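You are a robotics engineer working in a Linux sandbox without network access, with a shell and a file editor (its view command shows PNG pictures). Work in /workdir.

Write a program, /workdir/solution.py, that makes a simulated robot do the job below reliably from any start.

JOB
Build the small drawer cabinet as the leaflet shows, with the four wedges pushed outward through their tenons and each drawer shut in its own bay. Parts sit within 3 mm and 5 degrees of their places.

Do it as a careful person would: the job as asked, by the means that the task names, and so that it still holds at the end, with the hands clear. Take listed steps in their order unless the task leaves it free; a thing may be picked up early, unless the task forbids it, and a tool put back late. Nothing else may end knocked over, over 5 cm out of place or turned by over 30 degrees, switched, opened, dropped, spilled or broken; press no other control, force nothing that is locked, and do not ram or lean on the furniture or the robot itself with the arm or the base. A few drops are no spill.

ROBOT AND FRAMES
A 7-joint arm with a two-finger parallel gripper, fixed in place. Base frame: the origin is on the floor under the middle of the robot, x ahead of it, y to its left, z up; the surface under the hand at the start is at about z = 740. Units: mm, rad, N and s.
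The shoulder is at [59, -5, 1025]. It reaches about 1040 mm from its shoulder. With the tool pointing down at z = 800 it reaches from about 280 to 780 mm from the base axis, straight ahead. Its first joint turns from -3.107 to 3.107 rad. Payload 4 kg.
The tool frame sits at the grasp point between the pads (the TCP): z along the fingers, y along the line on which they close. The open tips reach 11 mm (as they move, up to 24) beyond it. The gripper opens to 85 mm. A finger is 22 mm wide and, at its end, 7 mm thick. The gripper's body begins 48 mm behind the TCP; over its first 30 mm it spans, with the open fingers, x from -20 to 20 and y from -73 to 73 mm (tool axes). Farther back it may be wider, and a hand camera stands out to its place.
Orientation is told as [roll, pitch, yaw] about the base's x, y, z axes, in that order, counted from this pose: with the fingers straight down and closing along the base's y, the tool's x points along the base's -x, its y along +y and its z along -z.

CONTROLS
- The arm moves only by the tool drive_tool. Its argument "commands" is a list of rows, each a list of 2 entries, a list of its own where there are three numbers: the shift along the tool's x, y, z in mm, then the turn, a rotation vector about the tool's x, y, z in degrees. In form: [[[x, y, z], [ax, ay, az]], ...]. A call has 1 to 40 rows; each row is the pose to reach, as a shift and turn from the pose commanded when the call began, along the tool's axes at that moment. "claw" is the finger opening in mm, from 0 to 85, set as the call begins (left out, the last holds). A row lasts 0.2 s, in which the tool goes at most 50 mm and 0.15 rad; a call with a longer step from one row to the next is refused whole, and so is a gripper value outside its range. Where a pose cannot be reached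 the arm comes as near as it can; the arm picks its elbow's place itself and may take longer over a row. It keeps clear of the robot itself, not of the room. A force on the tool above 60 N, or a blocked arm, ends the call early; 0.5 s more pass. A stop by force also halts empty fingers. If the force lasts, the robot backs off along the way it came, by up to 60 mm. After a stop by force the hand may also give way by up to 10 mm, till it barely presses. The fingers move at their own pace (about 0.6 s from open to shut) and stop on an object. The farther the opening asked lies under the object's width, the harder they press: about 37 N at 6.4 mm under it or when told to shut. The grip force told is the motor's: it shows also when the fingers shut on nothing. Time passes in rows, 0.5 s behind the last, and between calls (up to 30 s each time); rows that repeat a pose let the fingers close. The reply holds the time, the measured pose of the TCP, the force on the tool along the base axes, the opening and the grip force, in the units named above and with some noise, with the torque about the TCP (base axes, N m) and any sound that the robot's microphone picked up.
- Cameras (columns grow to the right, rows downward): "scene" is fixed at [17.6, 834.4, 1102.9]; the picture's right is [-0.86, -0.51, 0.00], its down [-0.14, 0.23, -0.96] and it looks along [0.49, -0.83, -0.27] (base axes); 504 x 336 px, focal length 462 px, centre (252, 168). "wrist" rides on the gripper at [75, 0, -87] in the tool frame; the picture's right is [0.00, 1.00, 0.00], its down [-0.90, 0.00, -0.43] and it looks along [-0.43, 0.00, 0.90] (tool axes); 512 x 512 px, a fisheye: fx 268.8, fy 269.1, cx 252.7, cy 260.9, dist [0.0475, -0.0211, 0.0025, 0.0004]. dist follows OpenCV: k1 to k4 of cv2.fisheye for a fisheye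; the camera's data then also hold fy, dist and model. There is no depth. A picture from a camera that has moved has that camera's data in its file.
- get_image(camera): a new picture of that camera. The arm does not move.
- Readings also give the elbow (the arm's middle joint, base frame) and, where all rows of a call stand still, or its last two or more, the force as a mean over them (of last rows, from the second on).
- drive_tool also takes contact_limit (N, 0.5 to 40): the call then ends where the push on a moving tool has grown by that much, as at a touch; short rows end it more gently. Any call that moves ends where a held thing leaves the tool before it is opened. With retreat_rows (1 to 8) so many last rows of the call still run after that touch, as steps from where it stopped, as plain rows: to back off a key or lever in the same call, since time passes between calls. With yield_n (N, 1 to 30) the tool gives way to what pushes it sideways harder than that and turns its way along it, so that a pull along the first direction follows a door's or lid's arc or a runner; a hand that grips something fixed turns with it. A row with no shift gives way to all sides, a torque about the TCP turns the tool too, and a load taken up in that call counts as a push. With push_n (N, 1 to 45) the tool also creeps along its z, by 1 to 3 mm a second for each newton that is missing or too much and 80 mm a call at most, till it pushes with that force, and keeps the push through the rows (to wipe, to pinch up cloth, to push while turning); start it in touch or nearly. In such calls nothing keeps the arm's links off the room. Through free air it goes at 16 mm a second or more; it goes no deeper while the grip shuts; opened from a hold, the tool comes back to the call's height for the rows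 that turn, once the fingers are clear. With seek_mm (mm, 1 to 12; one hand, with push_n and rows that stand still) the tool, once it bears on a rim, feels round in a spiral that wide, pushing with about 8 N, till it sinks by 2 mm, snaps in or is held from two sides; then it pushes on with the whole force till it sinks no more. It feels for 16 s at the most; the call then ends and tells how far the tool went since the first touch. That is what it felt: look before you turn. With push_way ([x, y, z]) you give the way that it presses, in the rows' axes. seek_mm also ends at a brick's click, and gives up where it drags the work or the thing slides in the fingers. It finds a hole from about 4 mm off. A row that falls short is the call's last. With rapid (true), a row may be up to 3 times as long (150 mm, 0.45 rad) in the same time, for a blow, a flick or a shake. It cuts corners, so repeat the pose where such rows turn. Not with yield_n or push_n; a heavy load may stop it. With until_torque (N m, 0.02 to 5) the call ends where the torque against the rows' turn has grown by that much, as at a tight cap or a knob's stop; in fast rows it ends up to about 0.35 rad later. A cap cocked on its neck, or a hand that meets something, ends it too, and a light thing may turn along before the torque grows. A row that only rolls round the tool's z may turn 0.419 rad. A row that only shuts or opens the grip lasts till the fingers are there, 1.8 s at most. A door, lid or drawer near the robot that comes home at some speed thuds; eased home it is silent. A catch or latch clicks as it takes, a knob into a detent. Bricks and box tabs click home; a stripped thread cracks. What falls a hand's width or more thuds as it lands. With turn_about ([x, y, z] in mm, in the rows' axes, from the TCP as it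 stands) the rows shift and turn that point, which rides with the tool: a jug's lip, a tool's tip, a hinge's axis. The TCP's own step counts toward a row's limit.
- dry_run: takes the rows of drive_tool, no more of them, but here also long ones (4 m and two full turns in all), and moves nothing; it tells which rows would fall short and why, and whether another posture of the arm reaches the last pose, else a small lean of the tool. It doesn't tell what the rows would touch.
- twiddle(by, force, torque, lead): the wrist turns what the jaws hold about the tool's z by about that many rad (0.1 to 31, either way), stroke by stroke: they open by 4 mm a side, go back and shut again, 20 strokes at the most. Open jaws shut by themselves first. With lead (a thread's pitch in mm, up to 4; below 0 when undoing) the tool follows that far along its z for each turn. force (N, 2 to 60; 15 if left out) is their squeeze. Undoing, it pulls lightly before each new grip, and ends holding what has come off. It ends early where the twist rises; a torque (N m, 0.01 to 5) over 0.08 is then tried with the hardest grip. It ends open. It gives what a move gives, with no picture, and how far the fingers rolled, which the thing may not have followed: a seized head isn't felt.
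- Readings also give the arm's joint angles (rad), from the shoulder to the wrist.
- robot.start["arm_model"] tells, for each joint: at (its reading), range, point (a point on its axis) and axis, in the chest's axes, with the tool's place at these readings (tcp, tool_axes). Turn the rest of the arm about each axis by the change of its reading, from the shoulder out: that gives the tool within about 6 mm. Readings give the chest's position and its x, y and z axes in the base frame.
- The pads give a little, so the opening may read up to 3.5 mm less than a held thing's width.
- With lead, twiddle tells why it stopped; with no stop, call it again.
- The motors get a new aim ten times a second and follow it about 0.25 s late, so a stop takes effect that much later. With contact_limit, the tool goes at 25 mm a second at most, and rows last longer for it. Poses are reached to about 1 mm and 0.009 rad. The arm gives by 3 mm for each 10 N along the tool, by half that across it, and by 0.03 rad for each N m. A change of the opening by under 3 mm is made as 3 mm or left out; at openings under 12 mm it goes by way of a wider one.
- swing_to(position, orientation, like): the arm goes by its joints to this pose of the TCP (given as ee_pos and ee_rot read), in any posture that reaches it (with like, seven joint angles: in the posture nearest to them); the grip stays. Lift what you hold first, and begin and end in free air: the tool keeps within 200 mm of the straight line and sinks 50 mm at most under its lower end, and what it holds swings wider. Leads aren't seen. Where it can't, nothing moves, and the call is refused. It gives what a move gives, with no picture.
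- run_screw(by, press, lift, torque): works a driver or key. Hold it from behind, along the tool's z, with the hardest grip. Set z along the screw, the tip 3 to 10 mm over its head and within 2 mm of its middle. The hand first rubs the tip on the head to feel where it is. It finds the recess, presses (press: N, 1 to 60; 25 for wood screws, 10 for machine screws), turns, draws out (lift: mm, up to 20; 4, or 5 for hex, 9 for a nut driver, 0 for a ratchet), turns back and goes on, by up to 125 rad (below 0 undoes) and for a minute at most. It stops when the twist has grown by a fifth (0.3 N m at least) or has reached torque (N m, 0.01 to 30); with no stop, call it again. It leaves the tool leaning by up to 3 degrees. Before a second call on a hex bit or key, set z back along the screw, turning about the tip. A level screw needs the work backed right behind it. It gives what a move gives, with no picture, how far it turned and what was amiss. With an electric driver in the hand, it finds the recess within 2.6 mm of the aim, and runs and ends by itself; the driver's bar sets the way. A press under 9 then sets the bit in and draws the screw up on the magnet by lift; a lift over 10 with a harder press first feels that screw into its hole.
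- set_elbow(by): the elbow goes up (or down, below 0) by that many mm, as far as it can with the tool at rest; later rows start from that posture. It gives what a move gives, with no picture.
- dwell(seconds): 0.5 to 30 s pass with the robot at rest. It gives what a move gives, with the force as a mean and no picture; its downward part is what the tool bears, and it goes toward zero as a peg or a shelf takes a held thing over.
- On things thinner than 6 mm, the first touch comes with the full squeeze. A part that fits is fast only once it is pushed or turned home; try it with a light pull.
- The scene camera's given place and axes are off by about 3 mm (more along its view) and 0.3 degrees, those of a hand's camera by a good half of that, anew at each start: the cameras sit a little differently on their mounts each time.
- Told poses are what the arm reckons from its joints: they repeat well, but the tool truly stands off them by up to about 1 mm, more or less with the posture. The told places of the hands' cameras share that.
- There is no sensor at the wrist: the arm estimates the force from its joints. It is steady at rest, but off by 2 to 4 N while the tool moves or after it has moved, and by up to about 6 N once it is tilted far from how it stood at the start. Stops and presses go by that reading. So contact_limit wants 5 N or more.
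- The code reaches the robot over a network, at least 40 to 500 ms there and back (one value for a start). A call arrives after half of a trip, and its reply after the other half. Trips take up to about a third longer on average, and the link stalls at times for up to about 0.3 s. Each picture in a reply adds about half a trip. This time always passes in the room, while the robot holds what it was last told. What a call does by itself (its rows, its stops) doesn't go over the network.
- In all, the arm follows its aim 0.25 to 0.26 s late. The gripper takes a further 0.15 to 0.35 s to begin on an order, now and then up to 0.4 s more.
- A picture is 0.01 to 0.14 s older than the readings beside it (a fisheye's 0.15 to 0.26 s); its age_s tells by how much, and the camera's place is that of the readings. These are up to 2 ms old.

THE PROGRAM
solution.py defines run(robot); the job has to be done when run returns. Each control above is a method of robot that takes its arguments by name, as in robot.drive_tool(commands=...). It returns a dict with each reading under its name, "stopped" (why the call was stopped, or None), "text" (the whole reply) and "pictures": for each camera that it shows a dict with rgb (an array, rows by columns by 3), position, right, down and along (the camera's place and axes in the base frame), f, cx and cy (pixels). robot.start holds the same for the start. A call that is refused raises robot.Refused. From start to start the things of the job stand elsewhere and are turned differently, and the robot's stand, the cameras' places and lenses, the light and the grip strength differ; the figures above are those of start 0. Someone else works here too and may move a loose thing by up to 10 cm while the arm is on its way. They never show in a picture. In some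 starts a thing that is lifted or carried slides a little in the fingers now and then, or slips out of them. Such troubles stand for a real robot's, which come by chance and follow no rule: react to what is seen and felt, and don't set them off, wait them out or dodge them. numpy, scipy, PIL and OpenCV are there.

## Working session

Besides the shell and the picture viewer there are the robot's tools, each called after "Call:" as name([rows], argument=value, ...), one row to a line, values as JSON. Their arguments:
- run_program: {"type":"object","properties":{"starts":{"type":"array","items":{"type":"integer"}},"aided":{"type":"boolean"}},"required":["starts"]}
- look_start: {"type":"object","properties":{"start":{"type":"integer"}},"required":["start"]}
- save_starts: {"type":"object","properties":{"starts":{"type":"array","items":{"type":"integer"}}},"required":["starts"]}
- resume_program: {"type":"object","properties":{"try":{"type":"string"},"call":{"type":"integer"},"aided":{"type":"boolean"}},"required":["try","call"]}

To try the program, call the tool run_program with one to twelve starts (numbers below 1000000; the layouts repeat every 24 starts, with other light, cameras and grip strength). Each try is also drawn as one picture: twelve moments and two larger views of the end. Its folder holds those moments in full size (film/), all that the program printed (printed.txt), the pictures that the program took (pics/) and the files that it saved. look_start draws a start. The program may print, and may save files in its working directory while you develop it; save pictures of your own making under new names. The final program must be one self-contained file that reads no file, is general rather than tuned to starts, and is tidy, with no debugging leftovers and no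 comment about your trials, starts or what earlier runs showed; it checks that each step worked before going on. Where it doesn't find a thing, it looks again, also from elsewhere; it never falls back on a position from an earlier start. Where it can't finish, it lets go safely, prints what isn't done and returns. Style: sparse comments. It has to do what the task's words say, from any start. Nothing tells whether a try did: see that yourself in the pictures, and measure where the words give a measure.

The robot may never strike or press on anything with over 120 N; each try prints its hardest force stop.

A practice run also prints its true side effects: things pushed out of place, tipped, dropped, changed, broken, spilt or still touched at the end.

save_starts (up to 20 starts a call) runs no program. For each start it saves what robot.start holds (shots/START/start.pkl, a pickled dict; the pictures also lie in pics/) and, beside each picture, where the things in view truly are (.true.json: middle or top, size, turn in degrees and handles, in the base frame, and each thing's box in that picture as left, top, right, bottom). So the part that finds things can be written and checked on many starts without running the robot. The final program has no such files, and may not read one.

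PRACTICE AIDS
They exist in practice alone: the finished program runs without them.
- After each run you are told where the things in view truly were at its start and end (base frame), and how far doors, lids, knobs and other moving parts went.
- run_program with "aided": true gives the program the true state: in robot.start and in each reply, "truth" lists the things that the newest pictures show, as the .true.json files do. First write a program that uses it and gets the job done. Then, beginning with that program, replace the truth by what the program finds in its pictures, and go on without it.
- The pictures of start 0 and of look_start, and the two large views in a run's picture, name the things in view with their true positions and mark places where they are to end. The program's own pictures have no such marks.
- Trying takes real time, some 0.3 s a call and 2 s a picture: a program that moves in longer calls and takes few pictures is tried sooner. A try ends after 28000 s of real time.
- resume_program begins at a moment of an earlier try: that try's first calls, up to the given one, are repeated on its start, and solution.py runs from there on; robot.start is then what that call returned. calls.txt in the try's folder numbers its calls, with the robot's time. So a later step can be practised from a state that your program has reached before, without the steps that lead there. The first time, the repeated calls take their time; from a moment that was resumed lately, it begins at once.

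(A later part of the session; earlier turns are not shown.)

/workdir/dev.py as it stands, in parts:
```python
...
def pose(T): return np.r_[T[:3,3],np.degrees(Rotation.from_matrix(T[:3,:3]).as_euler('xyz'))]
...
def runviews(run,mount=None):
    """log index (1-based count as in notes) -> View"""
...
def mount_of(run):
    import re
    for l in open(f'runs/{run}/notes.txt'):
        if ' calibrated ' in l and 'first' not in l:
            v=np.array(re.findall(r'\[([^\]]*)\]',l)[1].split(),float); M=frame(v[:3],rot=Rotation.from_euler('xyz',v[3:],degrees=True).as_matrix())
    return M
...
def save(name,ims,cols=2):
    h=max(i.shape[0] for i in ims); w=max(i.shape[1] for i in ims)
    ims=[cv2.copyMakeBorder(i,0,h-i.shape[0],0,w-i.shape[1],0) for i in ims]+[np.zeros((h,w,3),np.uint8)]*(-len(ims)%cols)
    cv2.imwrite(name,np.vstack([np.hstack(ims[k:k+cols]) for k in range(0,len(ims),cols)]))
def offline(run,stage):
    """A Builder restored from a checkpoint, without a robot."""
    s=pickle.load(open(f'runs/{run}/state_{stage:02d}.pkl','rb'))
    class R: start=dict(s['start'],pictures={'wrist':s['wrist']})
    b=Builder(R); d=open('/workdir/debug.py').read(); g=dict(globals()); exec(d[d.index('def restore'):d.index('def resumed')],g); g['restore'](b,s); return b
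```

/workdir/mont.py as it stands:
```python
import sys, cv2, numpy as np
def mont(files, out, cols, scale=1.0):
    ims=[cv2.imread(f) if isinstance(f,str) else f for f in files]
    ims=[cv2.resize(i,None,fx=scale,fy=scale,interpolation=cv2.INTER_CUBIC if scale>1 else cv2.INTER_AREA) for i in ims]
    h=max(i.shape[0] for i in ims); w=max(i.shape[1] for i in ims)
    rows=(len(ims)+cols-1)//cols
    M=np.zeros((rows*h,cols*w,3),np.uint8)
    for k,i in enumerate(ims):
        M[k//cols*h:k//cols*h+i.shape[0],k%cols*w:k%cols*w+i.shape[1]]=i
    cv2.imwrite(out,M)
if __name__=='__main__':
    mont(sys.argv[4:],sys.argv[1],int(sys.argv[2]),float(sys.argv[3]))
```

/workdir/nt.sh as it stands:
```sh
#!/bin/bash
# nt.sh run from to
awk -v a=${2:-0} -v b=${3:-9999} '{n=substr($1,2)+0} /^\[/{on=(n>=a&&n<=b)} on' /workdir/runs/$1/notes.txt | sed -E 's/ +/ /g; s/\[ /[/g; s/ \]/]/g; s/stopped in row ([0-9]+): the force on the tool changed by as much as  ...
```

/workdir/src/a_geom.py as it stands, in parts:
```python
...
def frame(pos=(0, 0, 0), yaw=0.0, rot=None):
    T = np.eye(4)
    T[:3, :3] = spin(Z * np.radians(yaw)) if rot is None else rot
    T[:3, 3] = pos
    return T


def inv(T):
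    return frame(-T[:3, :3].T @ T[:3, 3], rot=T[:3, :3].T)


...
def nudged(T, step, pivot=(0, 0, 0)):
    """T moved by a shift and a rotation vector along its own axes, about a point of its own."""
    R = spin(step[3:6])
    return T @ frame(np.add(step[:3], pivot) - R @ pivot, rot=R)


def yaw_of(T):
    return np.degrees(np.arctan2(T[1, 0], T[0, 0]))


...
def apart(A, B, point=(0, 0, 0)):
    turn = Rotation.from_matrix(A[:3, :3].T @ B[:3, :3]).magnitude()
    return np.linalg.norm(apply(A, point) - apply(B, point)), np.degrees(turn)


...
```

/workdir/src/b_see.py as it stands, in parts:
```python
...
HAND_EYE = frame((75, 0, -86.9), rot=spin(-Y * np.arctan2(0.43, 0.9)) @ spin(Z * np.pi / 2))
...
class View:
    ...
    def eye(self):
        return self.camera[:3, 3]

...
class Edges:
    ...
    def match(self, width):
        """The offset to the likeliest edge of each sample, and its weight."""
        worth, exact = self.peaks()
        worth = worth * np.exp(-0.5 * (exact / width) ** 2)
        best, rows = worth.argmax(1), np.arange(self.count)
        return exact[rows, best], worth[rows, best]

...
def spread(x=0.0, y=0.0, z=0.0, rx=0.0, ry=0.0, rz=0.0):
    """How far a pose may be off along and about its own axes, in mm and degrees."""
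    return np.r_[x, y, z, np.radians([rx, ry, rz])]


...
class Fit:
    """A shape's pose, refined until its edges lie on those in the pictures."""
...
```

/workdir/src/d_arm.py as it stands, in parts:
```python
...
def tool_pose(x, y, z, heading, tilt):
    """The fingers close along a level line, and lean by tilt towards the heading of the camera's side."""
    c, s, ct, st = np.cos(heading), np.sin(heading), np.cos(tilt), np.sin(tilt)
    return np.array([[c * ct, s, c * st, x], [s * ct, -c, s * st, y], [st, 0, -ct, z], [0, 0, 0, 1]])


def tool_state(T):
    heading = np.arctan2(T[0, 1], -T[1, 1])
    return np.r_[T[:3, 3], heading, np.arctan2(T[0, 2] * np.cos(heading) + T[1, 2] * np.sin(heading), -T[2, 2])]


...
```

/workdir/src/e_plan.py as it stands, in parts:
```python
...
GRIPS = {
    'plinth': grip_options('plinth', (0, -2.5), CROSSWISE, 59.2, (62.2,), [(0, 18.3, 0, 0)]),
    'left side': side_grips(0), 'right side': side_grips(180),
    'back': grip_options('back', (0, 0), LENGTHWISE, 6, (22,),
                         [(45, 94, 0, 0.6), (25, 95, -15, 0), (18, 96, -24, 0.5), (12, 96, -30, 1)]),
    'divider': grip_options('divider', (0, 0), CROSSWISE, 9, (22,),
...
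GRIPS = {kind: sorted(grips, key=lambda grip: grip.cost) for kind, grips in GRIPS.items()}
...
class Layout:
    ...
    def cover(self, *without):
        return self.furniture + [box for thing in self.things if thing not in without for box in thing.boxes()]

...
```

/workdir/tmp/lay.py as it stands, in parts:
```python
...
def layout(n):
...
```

Call:
run_program(starts=[0,1,3,5,9], aided=true)

```text
start 0: the program ran to its end; ended at 295 s after 117 calls; force stops 0; side effects: none; picture: runs/018_start0/film.png
truly, at the start (base frame, mm): cabinet plinth middle [522.0, -30.0, 752.0], turned -90.0 degrees; left cabinet side middle [574.0, 382.0, 850.0], turned -90.0 degrees; right cabinet side middle [574.0, 332.0, 850.0], turned -90.0 degrees; white back panel middle [647.0, -30.0, 822.0], turned -90.0 degrees; brown divider middle [574.0, 280.0, 775.0], turned -90.0 degrees; brown divider middle [574.0, 236.0, 775.0], turned -90.0 degrees; brown divider middle [574.0, 192.0, 775.0], turned -90.0 degrees; brown divider middle [574.0, 148.0, 775.0], turned -90.0 degrees; lipped shelf middle [433.0, -275.0, 751.0], turned 92.0 degrees; lipped shelf middle [548.0, -369.0, 751.0], turned 88.0 degrees; crested top board middle [662.0, -288.0, 769.0], turned -91.0 degrees; dark wedge middle [410.0, 36.0, 748.0], turned 96.0 degrees; dark wedge middle [725.0, 121.0, 748.0], turned -51.0 degrees; dark wedge middle [395.0, -30.0, 748.0], turned 23.0 degrees; dark wedge middle [600.0, -9.0, 748.0], turned -88.0 degrees; blue drawer middle [474.0, 407.0, 760.0], turned 176.0 degrees
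truly, at the end (base frame, mm): cabinet plinth middle [522.0, -30.0, 752.0], turned -90.0 degrees; left cabinet side middle [574.0, 382.0, 850.0], turned -90.0 degrees; right cabinet side middle [574.0, 332.0, 850.0], turned -90.0 degrees; white back panel middle [647.0, -30.0, 822.0], turned -90.0 degrees; brown divider middle [574.0, 280.0, 775.0], turned -90.0 degrees; brown divider middle [574.0, 236.0, 775.0], turned -90.0 degrees; brown divider middle [574.0, 192.0, 775.0], turned -90.0 degrees; brown divider middle [574.0, 148.0, 775.0], turned -90.0 degrees; lipped shelf middle [433.0, -275.0, 751.0], turned 92.0 degrees; lipped shelf middle [548.0, -369.0, 751.0], turned 88.0 degrees; crested top board middle [662.0, -288.0, 769.0], turned -91.0 degrees; dark wedge middle [680.0, 105.0, 748.0], turned -60.0 degrees; dark wedge middle [725.0, 121.0, 748.0], turned -51.0 degrees; dark wedge middle [430.0, -419.0, 748.0], turned 0.0 degrees; dark wedge middle [600.0, -9.0, 748.0], turned -88.0 degrees; blue drawer middle [474.0, 407.0, 760.0], turned 176.0 degrees
le "solution.py", line 1452, in inspect
    raise Trouble(f'the {thing.kind} is not where it was')
<run_path>.Trouble: the plinth is not where it was

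start 1: the program ran to its end; ended at 942 s after 461 calls; force stops 0; side effects: none; picture: runs/018_start1/film.png
truly, at the start (base frame, mm): cabinet plinth middle [546.0, 126.0, 752.0], turned -44.0 degrees; left cabinet side middle [277.0, 464.0, 850.0], turned -45.0 degrees; right cabinet side middle [312.0, 429.0, 850.0], turned -45.0 degrees; white back panel middle [620.0, 224.0, 822.0], turned -45.0 degrees; brown divider middle [349.0, 392.0, 775.0], turned -45.0 degrees; brown divider middle [380.0, 361.0, 775.0], turned -45.0 degrees; brown divider middle [411.0, 330.0, 775.0], turned -45.0 degrees; brown divider middle [443.0, 298.0, 775.0], turned -45.0 degrees; lipped shelf middle [685.0, -150.0, 751.0], turned -40.0 degrees; lipped shelf middle [736.0, -54.0, 751.0], turned -45.0 degrees; crested top board middle [833.0, 27.0, 769.0], turned -45.0 degrees; dark wedge middle [388.0, 212.0, 748.0], turned 125.0 degrees; dark wedge middle [443.0, 83.0, 748.0], turned -60.0 degrees; dark wedge middle [479.0, 14.0, 748.0], turned 48.0 degrees; dark wedge middle [560.0, -66.0, 748.0], turned -145.0 degrees; blue drawer middle [176.0, 436.0, 760.0], turned -134.0 degrees
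truly, at the end (base frame, mm): cabinet plinth middle [546.0, 126.0, 752.0], turned -44.0 degrees; left cabinet side middle [471.0, 200.0, 850.0], turned -44.0 degrees; right cabinet side middle [621.0, 53.0, 850.0], turned -44.0 degrees; brown divider middle [545.0, 125.0, 891.0], turned -45.0 degrees; brown divider middle [545.0, 125.0, 836.0], turned -45.0 degrees; brown divider middle [520.0, 149.0, 781.0], turned -44.0 degrees; brown divider middle [569.0, 101.0, 781.0], turned -45.0 degrees; lipped shelf middle [543.0, 123.0, 872.0], turned -44.0 degrees; lipped shelf middle [543.0, 123.0, 817.0], turned -45.0 degrees; crested top board middle [546.0, 126.0, 945.0], turned -44.0 degrees; dark wedge middle [459.0, 184.0, 936.0], turned 135.0 degrees; dark wedge middle [606.0, 41.0, 936.0], turned -45.0 degrees; dark wedge middle [633.0, 70.0, 936.0], turned -45.0 degrees; dark wedge middle [487.0, 212.0, 936.0], turned 135.0 degrees; blue drawer middle [488.0, 166.0, 784.0], turned -45.0 degrees; red drawer middle [537.0, 118.0, 784.0], turned -45.0 degrees

start 3: the program ran to its end; ended at 97 s after 43 calls; force stops 0; side effects: none; picture: runs/018_start3/film.png
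truly, at the start (base frame, mm): cabinet plinth middle [583.0, 216.0, 752.0], turned -46.0 degrees; left cabinet side middle [312.0, 499.0, 850.0], turned -45.0 degrees; right cabinet side middle [348.0, 464.0, 850.0], turned -45.0 degrees; white back panel middle [655.0, 260.0, 822.0], turned -45.0 degrees; brown divider middle [385.0, 427.0, 775.0], turned -45.0 degrees; brown divider middle [416.0, 396.0, 775.0], turned -45.0 degrees; brown divider middle [447.0, 365.0, 775.0], turned -45.0 degrees; brown divider middle [478.0, 334.0, 775.0], turned -45.0 degrees; lipped shelf middle [758.0, -166.0, 751.0], turned 146.0 degrees; lipped shelf middle [794.0, -5.0, 751.0], turned -43.0 degrees; crested top board middle [917.0, 78.0, 769.0], turned -38.0 degrees; dark wedge middle [542.0, 83.0, 748.0], turned 149.0 degrees; dark wedge middle [473.0, 72.0, 748.0], turned -84.0 degrees; dark wedge middle [636.0, -69.0, 748.0], turned 147.0 degrees; blue drawer middle [204.0, 362.0, 760.0], turned 154.0 degrees; red drawer middle [301.0, 320.0, 760.0], turned -35.0 degrees
truly, at the end (base frame, mm): cabinet plinth middle [583.0, 216.0, 752.0], turned -46.0 degrees; left cabinet side middle [312.0, 499.0, 850.0], turned -45.0 degrees; right cabinet side middle [348.0, 464.0, 850.0], turned -45.0 degrees; white back panel middle [654.0, 258.0, 822.0], turned -45.0 degrees; brown divider middle [385.0, 427.0, 775.0], turned -45.0 degrees; brown divider middle [416.0, 396.0, 775.0], turned -45.0 degrees; brown divider middle [447.0, 365.0, 775.0], turned -45.0 degrees; brown divider middle [478.0, 334.0, 775.0], turned -45.0 degrees; lipped shelf middle [758.0, -166.0, 751.0], turned 146.0 degrees; lipped shelf middle [794.0, -5.0, 751.0], turned -43.0 degrees; crested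 top board middle [917.0, 78.0, 769.0], turned -38.0 degrees; dark wedge middle [542.0, 83.0, 748.0], turned 149.0 degrees; dark wedge middle [473.0, 72.0, 748.0], turned -84.0 degrees; dark wedge middle [636.0, -69.0, 748.0], turned 147.0 degrees; blue drawer middle [204.0, 362.0, 760.0], turned 154.0 degrees; red drawer middle [301.0, 320.0, 760.0], turned -35.0 degrees
  File "solution.py", line 1648, in overlook
    raise Trouble('the cabinet is not where it was')
<run_path>.Trouble: the cabinet is not where it was

start 5: the program ran to its end; ended at 535 s after 230 calls; force stops 0; side effects: none; picture: runs/018_start5/film.png
truly, at the start (base frame, mm): cabinet plinth middle [583.0, 243.0, 752.0], turned -61.0 degrees; left cabinet side middle [313.0, 570.0, 850.0], turned -45.0 degrees; right cabinet side middle [348.0, 535.0, 850.0], turned -45.0 degrees; white back panel middle [655.0, 330.0, 822.0], turned -45.0 degrees; brown divider middle [385.0, 498.0, 775.0], turned -45.0 degrees; brown divider middle [416.0, 467.0, 775.0], turned -45.0 degrees; brown divider middle [447.0, 436.0, 775.0], turned -45.0 degrees; brown divider middle [478.0, 404.0, 775.0], turned -45.0 degrees; lipped shelf middle [703.0, -20.0, 751.0], turned -45.0 degrees; lipped shelf middle [769.0, 52.0, 751.0], turned -45.0 degrees; crested top board middle [899.0, 91.0, 769.0], turned -42.0 degrees; dark wedge middle [524.0, 44.0, 748.0], turned -38.0 degrees; dark wedge middle [502.0, 123.0, 748.0], turned -68.0 degrees; dark wedge middle [430.0, 218.0, 748.0], turned -113.0 degrees; blue drawer middle [191.0, 566.0, 760.0], turned 49.0 degrees; red drawer middle [256.0, 440.0, 760.0], turned -101.0 degrees
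truly, at the end (base frame, mm): cabinet plinth middle [584.0, 243.0, 752.0], turned -61.0 degrees; left cabinet side middle [532.0, 335.0, 850.0], turned -61.0 degrees; right cabinet side middle [635.0, 151.0, 850.0], turned -61.0 degrees; white back panel middle [617.0, 262.0, 840.0], turned -61.0 degrees; brown divider middle [582.0, 243.0, 891.0], turned -60.0 degrees; brown divider middle [582.0, 242.0, 836.0], turned -61.0 degrees; brown divider middle [565.0, 272.0, 781.0], turned -60.0 degrees; brown divider middle [599.0, 212.0, 781.0], turned -60.0 degrees; lipped shelf middle [580.0, 241.0, 873.0], turned -61.0 degrees; lipped shelf middle [580.0, 241.0, 818.0], turned -61.0 degrees; crested top board middle [899.0, 91.0, 769.0], turned -42.0 degrees; dark wedge middle [730.0, 338.0, 748.0], turned 102.0 degrees; dark wedge middle [524.0, 44.0, 748.0], turned -38.0 degrees; dark wedge middle [502.0, 123.0, 748.0], turned -68.0 degrees; dark wedge middle [430.0, 218.0, 748.0], turned -113.0 degrees; blue drawer middle [191.0, 566.0, 760.0], turned 49.0 degrees
~~~~~~~~~~~~^^
Refused: it found no way there; nothing moved

start 9: the program ran to its end; ended at 450 s after 226 calls; force stops 0; side effects: kc back is still touched; picture: runs/018_start9/film.png
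truly, at the start (base frame, mm): cabinet plinth middle [506.0, 314.0, 752.0], turned -44.0 degrees; left cabinet side middle [242.0, 641.0, 850.0], turned -45.0 degrees; right cabinet side middle [277.0, 605.0, 850.0], turned -45.0 degrees; white back panel middle [585.0, 401.0, 822.0], turned -45.0 degrees; brown divider middle [314.0, 569.0, 775.0], turned -45.0 degrees; brown divider middle [345.0, 537.0, 775.0], turned -45.0 degrees; brown divider middle [376.0, 506.0, 775.0], turned -45.0 degrees; brown divider middle [407.0, 475.0, 775.0], turned -45.0 degrees; lipped shelf middle [626.0, 35.0, 751.0], turned -34.0 degrees; lipped shelf middle [714.0, 130.0, 751.0], turned -40.0 degrees; crested top board middle [776.0, 244.0, 769.0], turned -46.0 degrees; dark wedge middle [171.0, 523.0, 748.0], turned -133.0 degrees; dark wedge middle [480.0, 189.0, 748.0], turned 85.0 degrees; dark wedge middle [203.0, 430.0, 748.0], turned 81.0 degrees; dark wedge middle [420.0, 269.0, 748.0], turned 100.0 degrees; blue drawer middle [405.0, 692.0, 760.0], turned 4.0 degrees
truly, at the end (base frame, mm): cabinet plinth middle [506.0, 319.0, 752.0], turned -42.0 degrees; left cabinet side middle [422.0, 393.0, 851.0], turned -42.0 degrees; right cabinet side middle [584.0, 249.0, 850.0], turned -41.0 degrees; white back panel middle [537.0, 358.0, 1002.0], turned -42.0 degrees; brown divider middle [314.0, 569.0, 775.0], turned -45.0 degrees; brown divider middle [345.0, 537.0, 775.0], turned -45.0 degrees; brown divider middle [376.0, 506.0, 775.0], turned -45.0 degrees; brown divider middle [407.0, 475.0, 775.0], turned -45.0 degrees; lipped shelf middle [626.0, 35.0, 751.0], turned -34.0 degrees; lipped shelf middle [714.0, 130.0, 751.0], turned -40.0 degrees; crested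 top board middle [776.0, 244.0, 769.0], turned -46.0 degrees; dark wedge middle [171.0, 523.0, 748.0], turned -133.0 degrees; dark wedge middle [480.0, 189.0, 748.0], turned 85.0 degrees; dark wedge middle [203.0, 430.0, 748.0], turned 81.0 degrees; dark wedge middle [420.0, 269.0, 748.0], turned 100.0 degrees; blue drawer middle [405.0, 692.0, 760.0], turned 4.0 degrees
ile "solution.py", line 1633, in see_cabinet
    raise Trouble('the cabinet is not where it was')
<run_path>.Trouble: the cabinet is not where it was
```

```bash
cd /workdir && python3 -c "
import cv2
im=cv2.imread('runs/018_start1/film.png'); cv2.imwrite('tmp/a.png',im[600:])"; for s in 0 1 3 5 9; do echo "--- $s"; grep -E 'TROUBLE|felt|calibrated|wall|no route|REFUSED|SLID' runs/018_start$s/notes.txt | sed -E 's/ +/ /g' | cut -c1-170; done; ./r ev.py runs/018*
```

```text
--- 0
[27 56] felt 763.965971410449 763.865971410449 [ 0.5 -0.6 4.8]
[28 58] calibrated first 0.92 [ 1.34 0.76 -2.48 -0.03 0.06 -0.1 ] [522.42 -29.92 739.35 0. 0. -89.98] 739.865971410449
[28 58] calibrated 0.92 [ 1.34 1.05 -2.93 -0.02 0.09 -0.18] [522.4 -29.92 739.86 0. 0. -89.89]
[78 192] TROUBLE the plinth is not where it was ~~~~~~~~~~~~^^^^^^^^
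[88 217] TROUBLE the plinth is not where it was ~~~~~~~~~~~~^^^^^^^^
[98 243] TROUBLE the plinth is not where it was ~~~~~~~~~~~~^^^^^^^^
[108 268] TROUBLE the plinth is not where it was ~~~~~~~~~~~~^^^^^^^^
[118 294] TROUBLE the plinth is not where it was ~~~~~~~~~~~~^^^^^^^^
[118 294] wall 299 cpu 56
--- 1
[28 58] felt 763.865971410449 763.865971410449 [-1.6 -0.1 3.4]
[29 60] calibrated first 0.93 [ 0.41 1.08 -2.3 -0.01 -0.08 -0.01] [546.67 125.39 738.55 0. 0. -44.68] 739.865971410449
[29 60] calibrated 0.93 [ 0.49 1.81 -3.42 0. -0.11 0.02] [546.64 125.29 739.86 0. 0. -44.73]
[392 768] no route [ 456.1 35.53 802.6 -180. 24. -134.84] [ 0.13 1.15 -0.68 0.87 0.24 1.11 -1.93]
[428 854] no route [ 191.12 518.35 816.09 -180. 24. -135.57] [ 1.99 0.75 0.82 1.93 -0.9 0.4 -2.9 ]
[430 856] TROUBLE the arm finds no way ~~~~~~~^^^^^^^^^^^^^^^^^^^^^^^^^^^^^^^^^^^^^^^^^^^^^^^^^^^^^^^^^^^^^^^^^^^^^^^^
[437 870] no route [ 191.87 518.47 816.09 -180. 24. -135.68] [ 1.9 1.03 1.14 1.52 -1.01 1.07 -2.96]
[462 942] wall 1113 cpu 103
--- 3
[27 57] felt 784.465971410449 783.865971410449 [-1.3 -1.9 -0.7]
[28 59] calibrated first 0.92 [-0.52 0.22 3.01 0.06 0.16 0.14] [583.64 215.52 739.48 0. 0. -46.04] 759.865971410449
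[28 59] calibrated 0.92 [ -1.12 9.57 -11.36 -0.38 0.11 -0.1 ] [581.45 213.23 759.86 0. 0. -45.9 ]
[42 91] TROUBLE the plinth is not where it was ~~~~~~~~~~~~^^^^^^^^
[44 96] wall 113 cpu 23
--- 5
[27 58] felt 763.165971410449 763.165971410449 [2.1 0.9 2.4]
[28 60] calibrated first 0.87 [ 0.9 1.87 0.33 -0.12 0.04 -0.06] [582.96 242.79 739.15 0. 0. -60.35] 739.165971410449
[28 60] calibrated 0.87 [ 0.95 1.85 0.3 -0.13 0.04 -0.1 ] [582.96 242.78 739.17 0. 0. -60.3 ]
[205 456] no route [890.18 99.99 836.27 180. -45. -41.46] [ 0.76 1.27 1.38 1.6 1.24 -1. -2. ]
[207 463] REFUSED it found no way there; nothing moved
[207 463] TROUBLE it found no way there; nothing moved ~~~~~~~~~~~~^^
[211 473] no route [890.32 99.59 836.27 180. -45. -41.47] [ 0.73 1.17 1.23 1.61 1.3 -0.87 -1.94]
[213 481] REFUSED it found no way there; nothing moved
[213 481] TROUBLE it found no way there; nothing moved ~~~~~~~~~~~~^^
[217 492] no route [890.2 99.94 836.27 180. -45. -41.44] [ 0.72 1.14 1.19 1.61 1.32 -0.83 -1.93]
[219 499] REFUSED it found no way there; nothing moved
[219 499] TROUBLE it found no way there; nothing moved ~~~~~~~~~~~~^^
[223 510] no route [890.08 99.73 836.27 180. -45. -41.43] [ 0.72 1.14 1.19 1.61 1.32 -0.83 -1.93]
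[225 517] REFUSED it found no way there; nothing moved
[225 517] TROUBLE it found no way there; nothing moved ~~~~~~~~~~~~^^
[229 527] no route [890.32 99.92 836.27 180. -45. -41.47] [ 0.72 1.15 1.19 1.61 1.31 -0.83 -1.93]
[231 535] REFUSED it found no way there; nothing moved
[231 535] TROUBLE it found no way there; nothing moved ~~~~~~~~~~~~^^
[231 535] wall 602 cpu 92
--- 9
[27 56] felt 763.5659714104489 763.5659714104489 [0.5 0. 2.9]
[28 57] calibrated first 0.84 [ 0.29 -0.99 -1.29 0.1 0.08 0.02] [506.03 313.54 737.79 0. 0. -44.35] 739.5659714104489
[28 57] calibrated 0.84 [ 0.16 0.89 -2.5 0.43 0.15 -0.16] [505.98 313.45 739.56 0. 0. -44.12]
[124 229] TROUBLE the back does not go in ~~~~~~~~~~~^^^^^^^^^^^^
[155 296] TROUBLE the cabinet is not where it was ~~~~~~~~~~~~~~~~^^^^^^
[173 332] SLID
[173 332] TROUBLE the back has slid in the fingers site = self.measure()
[200 391] TROUBLE the cabinet is not where it was ~~~~~~~~~~~~~~~~^^^^^^
[227 450] TROUBLE the cabinet is not where it was ~~~~~~~~~~~~~~~~^^^^^^
[227 450] wall 498 cpu 29
018_start0
   2
   carries
   slide dark wedge call 52 carry 1 +2  [-0.2  2.2 -0.1] tilt 1>1
018_start1
   24
   carries
   slide white back panel call 76 carry 3 +5  [-0.5  0.1  0. ] tilt 0>2
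   slide dark wedge call 230 carry 11 +2  [-2.8 -0.3 -0.8] tilt 1>1
   slide dark wedge call 255 carry 13 +2  [ 2.3 -0.3 -0.9] tilt 0>0
018_start3 0 carries
018_start5
   9
   carries
   slide white back panel call 75 carry 3 +5  [-0.3  0.2  0.7] tilt 0>2
018_start9
   7
   carries
   slide white back panel call 75 carry 3 +5  [0.4 0.1 0.6] tilt 0>2
   slide white back panel call 78 carry 3 +8 touch [3.7 0.2 1.4] tilt 2>8
   slide white back panel call 80 carry 3 +10 touch [6.4 0.6 0.6] tilt 8>21
   slide white back panel call 128 carry 3 +58 touch [-9.7 -0.6 -5.2] tilt 21>0
```

View /workdir/tmp/a.png

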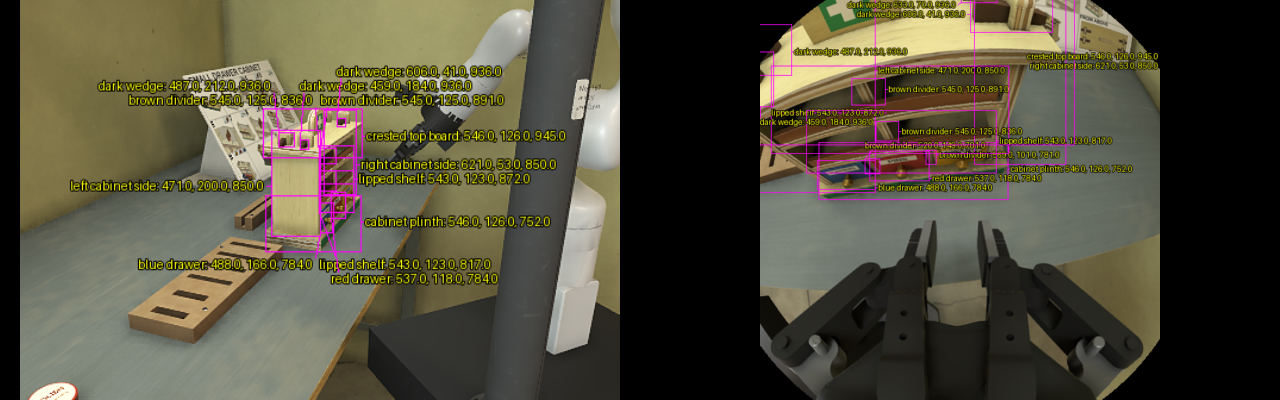

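```bash
cd /workdir && W=230 ./nt.sh 018_start9 60 84 | grep -v CHECK; echo; W=200 ./nt.sh 018_start0 28 78 | grep -v '^\[28' | tail -22; ls runs/018_start1/film | tail -4
```

```text
[60 123] held left side 0.72 0.72 297 [0.09 -0.24 0.38 -0.13 -0.26 -0.04] [0.17 -0.24 0.37 -0.13 -0.32 -0.04] err [-1.4 -0 -0.7] -0 t1 nominal err [-1.1 -0.2 -1.1] -0 t1
[60 123] cabinet 0.84 0.84 194 [-0.03 -2.02 0.06 0.04] [-0.03 -2.12 0.03] err [-0.8 -0.7 -0.4] 1 t0
[60 123] pushed True F [1.5 1.4 3.2] missing [-0.36 0.08 -1.36] lean [-0.12 0.51 0.01] err [-1.4 -0 -0.7] -0 t1
[64 131] overlook 0.64 637 [-1.3 -3.61 0.67] err [-2.8 -1 -0.4] 1 t0
[64 131] seated left side 0.46 0.51 116 [-0.12 0.17 0.17 -0.12 0.41 -0.16] [-0.13 -0.52 3.47 -0.75 0.45 -0.22] err [-3.8 -2.5 0.1] 1 t0
[66 135] follow back 0.72 68 [0.5 -0.99 -0.02 0.2 -0 -0.01] err [-0.3 -0.7 -1.] 0 t0
[66 135] == back [-29.26 0 121.46 3.14 -0.26] 22 0
[68 144] follow back 0.84 52 [-0.29 0.02 0 -0.11 0.01 -0.02] err [-0.4 -0.4 -1.] 0 t0
[70 151] gripped back gap 6.1 off [-0.05 0.59 -0.81 -0.07 0.1 -0.21] F [1 -0.4 -0.2]
[74 156] held back 0.66 0.64 90 [0.4 -0.11 0 0.03 -0 0.05] [-0 -0.11 0 0.03 -0 0.05] err [0.2 -0.9 -1.] 0 t0 nominal err [0 -0.5 -1.] 0 t0
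[74 156] end 0 0.5 16.4 16.4 0.0 0.26 0.5 0.23
[74 156] end 1 -0.5 0.1 0.1 0.5 0.01 -14.5 0.01
[74 156] cabinet 0.53 0.56 514 [-0.66 1.93 -0.01 -0.21] [-0.54 2.55 -0.61] err [-1.9 0.9 -0.5] 1 t0
[76 157] held back 0.65 0.6 90 [0.49 -0.17 0 0 0 0.06] [-0 -0.15 0 0.01 0 0.06] err [0 -0.9 -0.7] 0 t2 nominal err [-0.2 -0.4 -0.7] 0 t2
[76 157] end 0 0.5 16.4 16.4 0.5 0.23 -14.5 0.25
[76 157] end 1 1.0 0.1 0.1 -14.5 0.01 1.5 0.02
[76 157] cabinet 0.65 0.68 373 [-0.59 2 -0.01 -0.18] [-0.58 2.48 -0.52] err [-1.8 0.9 -0.4] 1 t0
[77 159] ready back [-0.28 0.05 -0.16 -0.04 -0.18 -0.15] F [1.2 -0.7 -0.6]
[79 163] held back 0.31 0.31 82 [-0.33 -0.14 0 -0 -0 -0.03] [0 -0.15 0 -0 -0 -0.03] err [1.3 -2.8 1.1] 0 t8 nominal err [1.7 -2.9 1.1] 0 t8
[79 163] end 1 -5.0 0.1 0.1 1.5 0.02 -3.5 0.01
[79 163] cabinet 0.51 0.59 446 [-1.02 1.92 -0.07 -0.15] [-1.24 2.47 -0.49] err [-2.2 1.1 -0.5] 1 t0
[79 163] pushed True F [0.9 0.1 2.2] missing [1.77 -0.04 -1.13] lean [0.33 -0.21 0.08] err [1.3 -2.8 1.1] 0 t8
[80 165] stop touch row 8 off 119.6 1.9 [1.6 -0.3 1.8] [1.11 0.72 0.7 1.09 -0.22 1.4 1.83]
[81 165] held back 0.21 0.22 76 [-0.11 0.14 0 0.04 0 -0.04] [-0 0.13 0 0.03 0 -0.04] err [5.8 -6.5 3.2] -0 t21 nominal err [5.8 -6.6 3.2] -0 t21
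[81 165] end 1 -6.0 0.0 0.0 -3.5 0.01 -14.5 0.0
[81 165] cabinet 0.17 0.57 330 [-1.46 0.25 -0.05 -0.02] [-2.56 7.83 1.6] err [-4.7 -5.8 -0.5] -2 t0
[81 165] pushed False F [1.6 -0.3 1.8] missing [-3.44 5.44 -118.42] lean [-0.56 1.13 -0.28] err [5.8 -6.6 3.2] -0 t21
[84 170] held back 0.21 0.22 90 [-0.04 0.22 -0 0.13 0 -0.01] [-0 0.22 -0 0.14 0 -0.01] err [5.8 -7.2 3.8] -0 t21 nominal err [5.8 -7.3 3.8] -0 t21
[84 170] end 1 -2.0 0.0 0.0 -14.5 0.0 -6.5 0.01
[84 170] cabinet 0.63 0.66 393 [-0.72 -0.92 -0.05 0.12] [-0.87 -1 0.21] err [-1.4 0.2 -0.5] 0 t0

[53 125] follow wedge 0.86 68 [1.26 -0.38 0 0 0 -0.02] err [-0.5 1.9 -0.1] 0 t0
[59 137] follow wedge 0.73 68 [-0.06 -0.84 0 0 0 -0.69] err [-0.1 0.3 -0.1] -1 t0
[59 137] inspect wedge 0.73 0.16 err [-0.1 0.3 -0.1] -1 t0
[59 137] fetch wedge [295.57 -179.96 0 0 0 21.93] [685 -145 0 0 0 0.] [-0 -9.03 28.85 -1.57 0.44]
[61 151] follow wedge 0.8 60 [-0.43 0.99 0 0 0 0.76] err [0.7 1 -0.1] -0 t0
[63 156] gripped wedge gap 10.1 off [0.5 0.16 -0.08 -0.34 0.1 -0.13] F [1 0.1 1.1]
[66 163] held wedge 0.38 0.38 60 [-0.05 -0.41 -0 -0 0 0.02] [-0.06 -0.53 -0 -0 0.01 0.01] err [0.6 -0.3 -0.4] 0 t0 nominal err [1 -0.3 -0.4] 0 t0
[72 174] follow plinth 0.95 336 [0.04 -0.33 0 0 0 0.03] err [0.1 0 -0.1] 0 t0
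[72 174] follow wedge 0.87 68 [0.02 0.74 0 0 0 2.22] err [-0.5 0.2 -0.1] -0 t0
[72 174] inspect plinth 0.95 0.06 err [0.1 0 -0.1] 0 t0
[74 183] follow plinth 0.97 336 [-0.08 0.08 0 0 0 0.01] err [0.1 0.1 -0.1] 0 t0
[74 183] follow yellow drawer 0.82 162 [-0.36 -0.54 0 0 0 0.09] 
[74 183] follow wedge 0.9 68 [-0.58 0.02 0 0 0 0.25] err [0.1 0.2 -0.1] 0 t0
[74 183] inspect plinth 0.96 0.06 err [0.1 0.1 -0.1] 0 t0
[76 188] follow plinth 0.97 308 [-0.09 -0 0 0 0 -0.04] err [0.1 0.2 -0.1] 0 t0
[76 188] follow wedge 0.85 72 [0.05 -0.16 0 0 0 -0.05] err [0.1 0.3 -0.1] -0 t0
[76 188] inspect plinth 0.96 0.06 err [0.1 0.1 -0.1] 0 t0
[78 192] follow plinth 0.96 320 [-0.1 0.24 0 0 0 0.06] err [0.4 0.3 -0.1] 0 t0
[78 192] follow yellow drawer 0.84 218 [0.09 0.33 0 0 0 -0.] 
[78 192] follow wedge 0.86 68 [-0.11 0.12 0 0 0 0.07] err [0.2 0.2 -0.1] 0 t0
[78 192] inspect plinth 0.94 0.06 err [0.2 0.2 -0.1] 0 t0
[78 192] TROUBLE the plinth is not where it was ~~~~~~~~~~~~^^^^^^^^
08_538s.png
09_665s.png
10_887s.png
11_942s.png
```

```bash
cd /workdir && cat > tmp/cal.py <<'E'
from dev import *
import dev; dev.note=lambda *a:None
from scipy.optimize import least_squares
def rel(run):
    V,L=runviews(run,mount_of(run)); b=offline(run,0); c=b.layout.cabinet; out=[]
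    first=min(int(l[1:].split()[0]) for l in open(f'runs/{run}/notes.txt') if ' gripped ' in l)
    for i,v in V.items():
        if i>first or np.linalg.norm(v.eye-c.centre)>480: continue
        f=Fit([v],c.shape,c.T,spread(8,8,8,2,2,2),b.layout.cover(c))
        f=Fit([v],c.shape,f.T,spread(8,8,8,2,2,2),b.layout.cover(c),coarse=False)
        if f.score>0.7 and f.count>150: out.append((i,v.told,inv(v.camera)@f.T,f))
    return out,c.T
for run in sys.argv[1:]:
    R,T0=rel(run); print(run)
    for i,told,C,f in R: print(i,round(f.score,2),f.count,'d%.0f'%np.linalg.norm(C[:3,3]),tool_state(told@inv(HAND_EYE))[3:].round(1),'no mount',pose(inv(T0)@told@C),f.doubt[:3].round(2),np.degrees(f.doubt[3:]).round(2))
    def res(p):
        M=nudged(np.eye(4),p[:6]); T=frame((*(T0[:2,3]+p[6:8]),740+p[9]),yaw_of(T0)+p[8]); r=[]
        for i,told,C,f in R:
            d=pose(inv(T)@told@M@C); r+=list(d[:3]/0.6)+list(d[3:]/0.12)
        return np.r_[r,p[:3]/2,np.degrees(p[3:6])/0.18,p[9]/0.3]
    s=least_squares(res,np.zeros(10)); p=s.x; print('mount',p[:3],np.degrees(p[3:6]),'z',p[9]); print((s.fun[:-7].reshape(-1,6)*[.6,.6,.6,.12,.12,.12]).round(2))
E
./r tmp/cal.py 018_start9 018_start1 018_start5
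```

```text
018_start9
5 0.93 336 d484 [0.5 0.2] no mount [ 0.37 -0.68 -1.41 -0.03 -0.67 -0.28] [0.15 0.17 0.66] [0.79 0.43 0.11]
13 0.93 303 d468 [0.5 0.2] no mount [ 0.09 -0.77 -2.39 -0.12 -0.45 -0.18] [0.16 0.22 0.71] [0.62 0.4  0.12]
17 0.94 336 d228 [0.6 0. ] no mount [-0.67 -1.7  -2.32  0.1  -0.2  -0.2 ] [0.08 0.07 0.14] [0.29 0.11 0.05]
19 0.94 294 d228 [ 2.2 -0. ] no mount [ 1.41 -0.77 -2.74  0.03 -0.04 -0.22] [0.08 0.07 0.16] [0.41 0.13 0.05]
21 0.94 336 d228 [-2.  0.] no mount [ 0.11  2.06 -2.63 -0.06  0.12 -0.26] [0.08 0.07 0.14] [0.29 0.11 0.05]
23 0.89 336 d289 [0.1 1. ] no mount [-1.67  0.52 -3.76  0.06  0.05 -0.21] [0.18 0.3  0.27] [0.15 0.12 0.12]
mount [ 1.48 -1.06 -2.65] [-0.04 -0.19 -0.15] z -0.41890508839194535
[[ 0.52  0.42  1.09 -0.01 -0.45 -0.05]
 [ 0.51  0.16  0.24 -0.1  -0.22  0.06]
 [ 0.44 -0.09 -0.38  0.1   0.04 -0.03]
 [-0.19 -0.01 -0.81 -0.21 -0.04 -0.04]
 [ 0.39 -0.1  -0.68  0.06 -0.1  -0.08]
 [-1.68 -0.38 -1.14  0.08  0.14  0.14]]
018_start1
13 0.95 200 d477 [0.2 0.2] no mount [-0.28  1.66 -3.13 -0.12 -0.36  0.1 ] [0.2  0.34 0.85] [0.76 0.54 0.16]
17 0.96 336 d227 [ 0.2 -0. ] no mount [ 0.02  0.3  -3.68  0.07 -0.08  0.01] [0.08 0.07 0.14] [0.29 0.11 0.05]
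19 0.96 309 d227 [1.8 0. ] no mount [-0.25 -0.21 -4.02  0.01 -0.16  0.15] [0.08 0.07 0.14] [0.36 0.12 0.06]
21 0.95 336 d227 [-2.4  0. ] no mount [-0.02  0.45 -3.99  0.16  0.06  0.05] [0.08 0.07 0.14] [0.29 0.11 0.05]
24 0.95 336 d226 [-1.8 -0.3] no mount [-0.37  0.74 -3.77  0.15  0.09  0.13] [0.07 0.09 0.14] [0.17 0.1  0.06]
31 0.95 172 d465 [1.  0.4] no mount [-3.04  0.74 -3.79  0.05  0.12  0.05] [0.94 0.29 0.7 ] [0.46 0.31 0.2 ]
mount [ 0.7   1.98 -3.34] [ 0.02 -0.   -0.12] z -0.08748708279125436
[[ 0.19  0.17  0.45 -0.09 -0.35  0.02]
 [ 0.75 -0.31  0.13  0.12 -0.05 -0.07]
 [ 0.68  0.   -0.21 -0.03 -0.12  0.07]
 [-0.11  0.64 -0.18  0.14  0.01 -0.03]
 [ 0.11 -0.54 -0.1   0.18  0.    0.02]
 [-1.62  0.03 -0.44  0.07  0.14 -0.02]]
018_start5
5 0.91 336 d484 [0.5 0.2] no mount [-1.15  3.27  1.31  0.52  0.32 -0.17] [0.15 0.17 0.67] [0.77 0.43 0.11]
13 0.95 322 d459 [0.4 0.2] no mount [-0.38  3.14  0.13 -0.22 -0.19 -0.1 ] [0.14 0.19 0.6 ] [0.68 0.4  0.11]
17 0.94 336 d228 [ 0.4 -0. ] no mount [-0.32  2.44 -0.49  0.16 -0.05 -0.13] [0.08 0.07 0.14] [0.29 0.11 0.05]
19 0.94 284 d228 [-1.1  0. ] no mount [ 2.39  0.84 -0.8   0.   -0.24 -0.13] [0.08 0.07 0.17] [0.44 0.14 0.05]
21 0.97 336 d227 [3.1 0. ] no mount [-0.62 -2.45 -0.17 -0.31 -0.26 -0.18] [0.08 0.07 0.14] [0.3  0.1  0.05]
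23 0.96 336 d224 [1.  0.7] no mount [-2.35  1.37  0.76  0.08 -0.    0.  ] [0.08 0.11 0.14] [0.14 0.09 0.07]
30 0.97 192 d454 [1.1 0.3] no mount [-3.79  3.23  1.25 -0.09  0.19 -0.05] [1.06 0.35 0.77] [0.41 0.29 0.17]
mount [0.71 2.17 0.05] [-0.12  0.    0.21] z -0.0364619899306005
[[ 0.32 -0.02  0.95  0.39  0.26 -0.07]
 [ 0.24  0.09 -0.17 -0.35 -0.22 -0.  ]
 [ 0.66 -0.05 -0.33  0.02 -0.14 -0.01]
 [-0.    0.08 -0.67 -0.08 -0.11 -0.01]
 [ 0.09  0.23 -0.04 -0.16 -0.25 -0.06]
 [-0.23 -0.43 -0.87 -0.05 -0.01  0.1 ]
 [-1.07  0.1   0.99 -0.18  0.11  0.04]]
```

```bash
cd /workdir && for s in 1 5; do W=100 ./nt.sh 018_start$s | grep -E ' end | == (back|.*divider)| held (back|divider)' | awk '/==/{printf "\n%s %s %s:", $4,$5,$6} / held /{printf " | %s", $5} / end /{printf " e%s(%s %s/%s)", $4,$5,$6,$7}'; done; echo; for s in 1 5; do W=210 ./nt.sh 018_start$s | grep -E ' seated | overlook '; done | cut -d' ' -f3-
```

```text
back [-29.26 0: | 0.73 e0(0.0 17.5/17.5) e1(0.0 3.4/3.4) | 0.67 e0(-0.5 18.6/18.6) e1(0.0 3.4/3.4) | 0.66 e1(0.0 3.2/3.2) | 0.62
bottom divider [-0: | 0.29 e1(0.5 14.2/14.2) e3(2.5 13.8/14.1) | 0.34 e1(2.0 13.4/15.1) | 0.36 e1(0.0 25.5/25.5)
bottom divider [-0: | 0.32 e1(1.0 12.4/12.4) e3(0.0 15.8/15.8) | 0.33 e1(2.0 12.0/13.5) e3(0.0 16.8/16.8) | 0.32 e1(0.0 20.3/20.3) e3(0.0 20.0/20.0)
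lower divider [0: | 0.68 e1(-1.0 8.9/8.9) | 0.56 e1(0.0 4.9/4.9) | 0.0 e1(-6.0 5.0/8.1)
upper divider [0: | 0.64 e1(11.0 8.5/15.9) e3(-0.5 7.2/7.2) | 0.63 e1(4.5 6.9/10.2) e3(0.0 5.7/5.7) | 0.66 e1(16.0 5.0/5.2) e3(-5.5 9.3/9.8)
back [-45 0: | 0.46 e0(0.0 17.8/17.8) e1(0.0 9.9/9.9) | 0.52 e0(-0.5 19.9/19.9) e1(0.0 11.7/11.7) | 0.67 e1(0.0 12.6/12.6) | 0.31 e1(-5.0 15.1/16.7)
bottom divider [-0: | 0.43 e1(0.5 21.3/21.3) e3(3.0 12.7/17.8) | 0.42 e1(8.0 15.4/17.9) e3(0.0 18.5/18.5) | 0.42 e1(14.0 13.2/14.6) e3(0.0 25.0/25.0)
bottom divider [-0: | 0.46 e1(0.5 17.1/17.1) e3(0.0 18.1/18.1) | 0.48 e1(10.0 16.0/16.2) e3(0.0 19.3/19.3) | 0.48 e1(0.0 19.0/19.0) e3(0.0 23.8/23.8)
lower divider [0: | 0.28 e1(0.0 18.5/18.5) | 0.41 e1(0.0 21.4/21.4) | 0.0
upper divider [0: | 0.67 e1(0.0 17.9/17.9) e3(0.0 14.2/14.2) | 0.7 e1(0.0 18.1/18.1) e3(0.0 17.3/17.3) | 0.77 e1(0.0 19.9/19.9) e3(0.0 19.4/19.4)
overlook 0.89 295 [-0.74 -1.04 0.06] err [-0.6 -0.9 -0.1] -1 t0
seated right side 0.49 0.48 385 [-0.45 0.46 0.23 -0.11 0.25 0.31] [-0.5 0.42 1.32 0.09 0.25 0.29] err [-1 -1.7 0.4] -1 t0
overlook 0.77 602 [-1.31 -1.5 0.15] err [-2.6 -1.1 -0.1] -1 t0
seated left side 0.5 0.53 394 [0.47 0.61 0.42 -0.14 0.11 -0.15] [0.58 -0.17 0.33 -0.41 0.2 -0.41] err [-2.5 -1.4 0.4] -1 t0
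overlook 0.64 867 [-1.76 -1.36 -0.06] err [-2 -0.7 -0.1] -1 t0
seated back 0.63 0.68 130 [-0.22 0.64 0.12 0.14 0.14 0.02] [-1.27 -0.75 3.18 -1.18 0.19 0.14] err [-1.8 -1.5 -0.6] -1 t0
overlook 0.58 970 [0.18 0.24 -0.04] err [-1.7 -0.7 -0.1] -1 t0
seated bottom divider 0.77 0.77 84 [-0.68 0.1 0.01 -0.03 0.01 -0.16] [-0.92 0.18 1.05 0.44 0.23 -0.14] err [-2 -0.8 0.4] -1 t0
overlook 0.54 945 [-1.12 -0.17 -0.14] err [-2.6 -0 -0.1] -1 t0
seated bottom divider 0.66 0.67 84 [0.5 0.07 -0.09 -0.01 0.14 0.07] [0.23 -0.03 -0.65 -0.37 0.5 0.18] err [-2.7 -0.3 0.4] -1 t0
overlook 0.6 875 [-1.3 -1.64 -0.27] err [-1.7 -0.9 -0.1] -1 t0
seated lower shelf 0.73 0.76 190 [-0.47 1.16 -0.07 0.28 -0.08 0.2] [-0.41 2.11 -0.82 1.16 -0.39 0.08] err [-2.9 -2.1 0.4] -1 t0
overlook 0.58 1035 [-0.82 -1.25 -0.12] err [-1.2 -0.4 -0.1] -1 t0
seated lower divider 0.64 0.66 78 [-0.57 0.47 0.21 -0.21 -0.17 0.01] [-0.08 -0.3 0.77 -0.9 -0.9 -0.05] err [-1 -2.1 -0.6] 0 t0
overlook 0.55 963 [0.2 0.22 -0.07] err [-0.9 -0.3 -0.1] -1 t0
seated upper shelf 0.78 0.8 191 [-0.62 0.4 -0.35 0.18 -0.04 0.16] [-0.62 0.88 -0.83 0.55 -0.27 0.05] err [-1.2 -1.6 0.4] -1 t0
overlook 0.59 1126 [-0.1 -0.09 0.09] err [-1.1 -0.3 -0.1] -1 t0
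seated upper divider 0.62 0.64 78 [-0.41 0.55 0.24 -0.24 -0 -0.07] [-0.78 -0.27 0.55 -1.16 0.44 -0.06] err [-1.8 -2.1 -0.6] 0 t0
overlook 0.46 739 [-0.87 0.18 -0.1] err [-1.6 0.4 -0.1] -1 t0
seated top 0.93 0.93 223 [-0.08 -0.55 -0.45 -0.03 0.09 0.11] [-0.03 -0.49 -0.58 0.01 0.18 0.16] err [-1.6 0.4 -0.9] -0 t0
overlook 0.57 781 [0.15 -0.14 -0.08] err [-1.5 0.2 -0.1] -1 t0
seated wedge 0.71 0.82 53 [-0.38 0.78 0.07 -0.11 0.05 -0.07] [-0.63 0.87 -0.24 -1.79 1.27 -0.08] err [-3.1 -1.2 -0.9] -0 t0
overlook 0.57 857 [0.7 -0.76 0.34] err [-1.6 -0.8 -0.1] -1 t0
seated wedge 0.75 0.83 53 [0.05 0.91 -0.07 -0.08 -0.07 0.02] [0.14 1.09 -0.36 -1.2 -0.84 0.07] err [-0.2 -2.5 -0.9] 0 t0
overlook 0.57 1017 [-1.46 -1.12 -0.16] err [-1.2 0.3 -0.1] -1 t0
seated wedge 0.71 0.84 53 [-0.33 1.07 0.1 -0.1 0.05 -0.04] [-0.55 1.41 -0.22 -1.56 1.09 -0.07] err [-3.8 -0.2 -0.9] 0 t0
overlook 0.56 1060 [0.24 -1.1 0.2] err [-1.8 -0.7 -0.1] -1 t0
seated wedge 0.81 0.83 40 [-0.25 0.53 -0.27 -0.08 0.01 0.03] [-0.04 0.46 -0.51 -1.31 -0.65 0.04] err [-0.6 -1.8 -0.9] 0 t0
overlook 0.51 1114 [0.19 0.86 0.45] err [1 0.9 -0.1] -1 t0
seated blue drawer 0.7 0.72 60 [-0.24 0.05 0.26 -0.2 0.02 0.01] [-0.25 -2.38 0.16 -0 0.37 -0.02] err [0.9 0.3 -0.1] 0 t0
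overlook 0.51 1050 [-0.18 -1.6 -0.06] err [-0.3 -0.1 -0.1] -1 t0
seated red drawer 0.88 0.92 59 [-0.74 -0.03 0.15 -0.32 -0 -0.15] [-0.82 -0.45 -0.03 -0.92 0.15 -0.23] 
overlook 0.51 1092 [0.67 0.47 0.04] err [0.5 -0.2 -0.1] -1 t0
overlook 0.5 964 [-1.38 1 0.12] err [0.2 1.4 -0.1] -1 t0
seated yellow drawer 0.87 0.89 41 [-0.56 0.09 0.12 0.01 0.03 -0.14] [-0.65 0.08 0.26 0.17 0.12 -0.14] 
overlook 0.94 294 [-0.26 -1.73 0.08] err [-1.7 -0.8 -0.8] 1 t0
seated right side 0.74 0.74 270 [-0.42 0.2 0.16 -0.17 -0.08 -0.26] [-0.46 0.29 0.09 -0.16 -0.08 -0.28] err [-0.5 0 -0.3] 1 t0
overlook 0.76 609 [0.15 2.69 0.08] err [0.7 0.4 -0.8] 1 t0
seated left side 0.63 0.62 130 [0.38 0.41 0.34 -0.2 -0.23 -0.1] [0.39 0.23 2.73 0.23 -0.2 0.05] err [-0.5 0.4 -0.3] 1 t0
overlook 0.58 866 [-0.23 -1.05 -0.05] err [-0.3 0 -0.8] 1 t0
seated back 0.67 0.68 132 [-0.24 0.75 0.24 -0.09 -0.07 0.09] [0.19 -1.53 5.16 -0.96 -0.21 0.03] err [-0.2 -0.6 -1.3] 1 t0
overlook 0.62 650 [-0.4 0.08 0.1] err [-0.4 0.4 -0.8] 1 t0
seated bottom divider 0.78 0.8 136 [0.17 0.16 -0.12 -0.1 0.14 0.27] [0.11 -0.28 -0.65 -1.06 0.07 0.44] err [-0.4 0.3 -0.3] -0 t0
overlook 0.59 988 [0.58 0.24 -0.1] err [0.1 0 -0.8] 1 t0
seated bottom divider 0.59 0.62 88 [-0.19 0.4 -0.17 -0.12 0.17 -0.17] [-0.73 0.17 -1.5 -0.84 1.11 0.05] err [-0.2 -0.3 -0.3] -0 t0
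overlook 0.5 865 [-0.47 -0.11 0.1] err [-0.2 0.4 -0.8] 1 t0
seated lower shelf 0.78 0.8 190 [0.21 1.54 0.06 0.24 0.05 0.] [0.19 2.19 -0.32 0.92 0.25 0.1] err [-2.4 0.4 -0.3] 1 t0
overlook 0.57 1025 [0.03 0.4 0.09] err [0.1 0.6 -0.8] 1 t0
seated lower divider 0.78 0.78 122 [0.25 0.61 0.17 -0.25 0.1 0.15] [0.2 0.1 1.35 -0.59 0.59 0.11] err [-1.1 0.3 -1.3] 1 t0
overlook 0.51 950 [-0.4 0.36 -0.04] err [-0.8 1.1 -0.8] 1 t0
seated upper shelf 0.81 0.82 190 [0.63 0.99 -0.08 0.17 0.03 -0.04] [0.73 1.46 -0.46 0.57 0.08 -0.02] err [-2 1.1 -1.3] 1 t0
overlook 0.57 1121 [0.15 0.33 -0.07] err [-0.4 1.1 -0.8] 1 t0
seated upper divider 0.67 0.68 78 [-0.14 0.53 0.24 -0.22 0.06 -0.17] [-0.51 -0.27 0.65 -1.03 0.51 -0.21] err [-0.6 -0.1 -1.3] -0 t0
overlook 0.54 1215 [-0.09 0.69 0.1] err [0.1 1.5 -0.8] 1 t0
overlook 0.52 1219 [-0.14 -0.18 0.] err [-0.1 1.6 -0.8] 1 t0
overlook 0.55 1220 [0.13 -0 0.01] err [-0 1.5 -0.8] 1 t0
overlook 0.53 1220 [0.21 0.05 0.01] err [0.1 1.3 -0.8] 1 t0
```

```bash
cd /workdir && cat > tmp/strips.py <<'E'
from tmp.held import *
def carries(run):
    V,L=runviews(run,mount_of(run)); out=[]; cur=None
    for l in open(f'runs/{run}/notes.txt'):
        m=re.match(r'\[(\d+) \d+\] == (.*?) \[(.*?)\]',l)
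        if m: name=m[2]; G=tool_pose(*np.array(m[3].split(),float))
        m=re.match(r'\[(\d+) \d+\] gripped (back|divider)',l)
        if m: 
            g=min(GRIPS[m[2]],key=lambda g:sum(apart(g.T,G))); cur=dict(kind=m[2],name=name,g=g,views=[V[int(m[1])+1]],idx=[int(m[1])+1],run=run); out.append(cur)
        m=re.match(r'\[(\d+) \d+\] held (back|divider)',l)
        if m and cur and int(m[1]) in V: cur['views'].append(V[int(m[1])]); cur['idx'].append(int(m[1]))
    return out
if __name__=='__main__':
    ims=[]
    for run in ('018_start1','018_start5'):
        for c in carries(run):
            if c['kind']=='divider':
                ims.append(np.hstack([cv2.resize(v.rgb[150:440,230:276,::-1].astype(np.uint8),None,fx=1.6,fy=1.6) for v in c['views'][:4]]))
    save('tmp/a.png',ims,4)
E
./r tmp/strips.py
```

```text
(no output)
```

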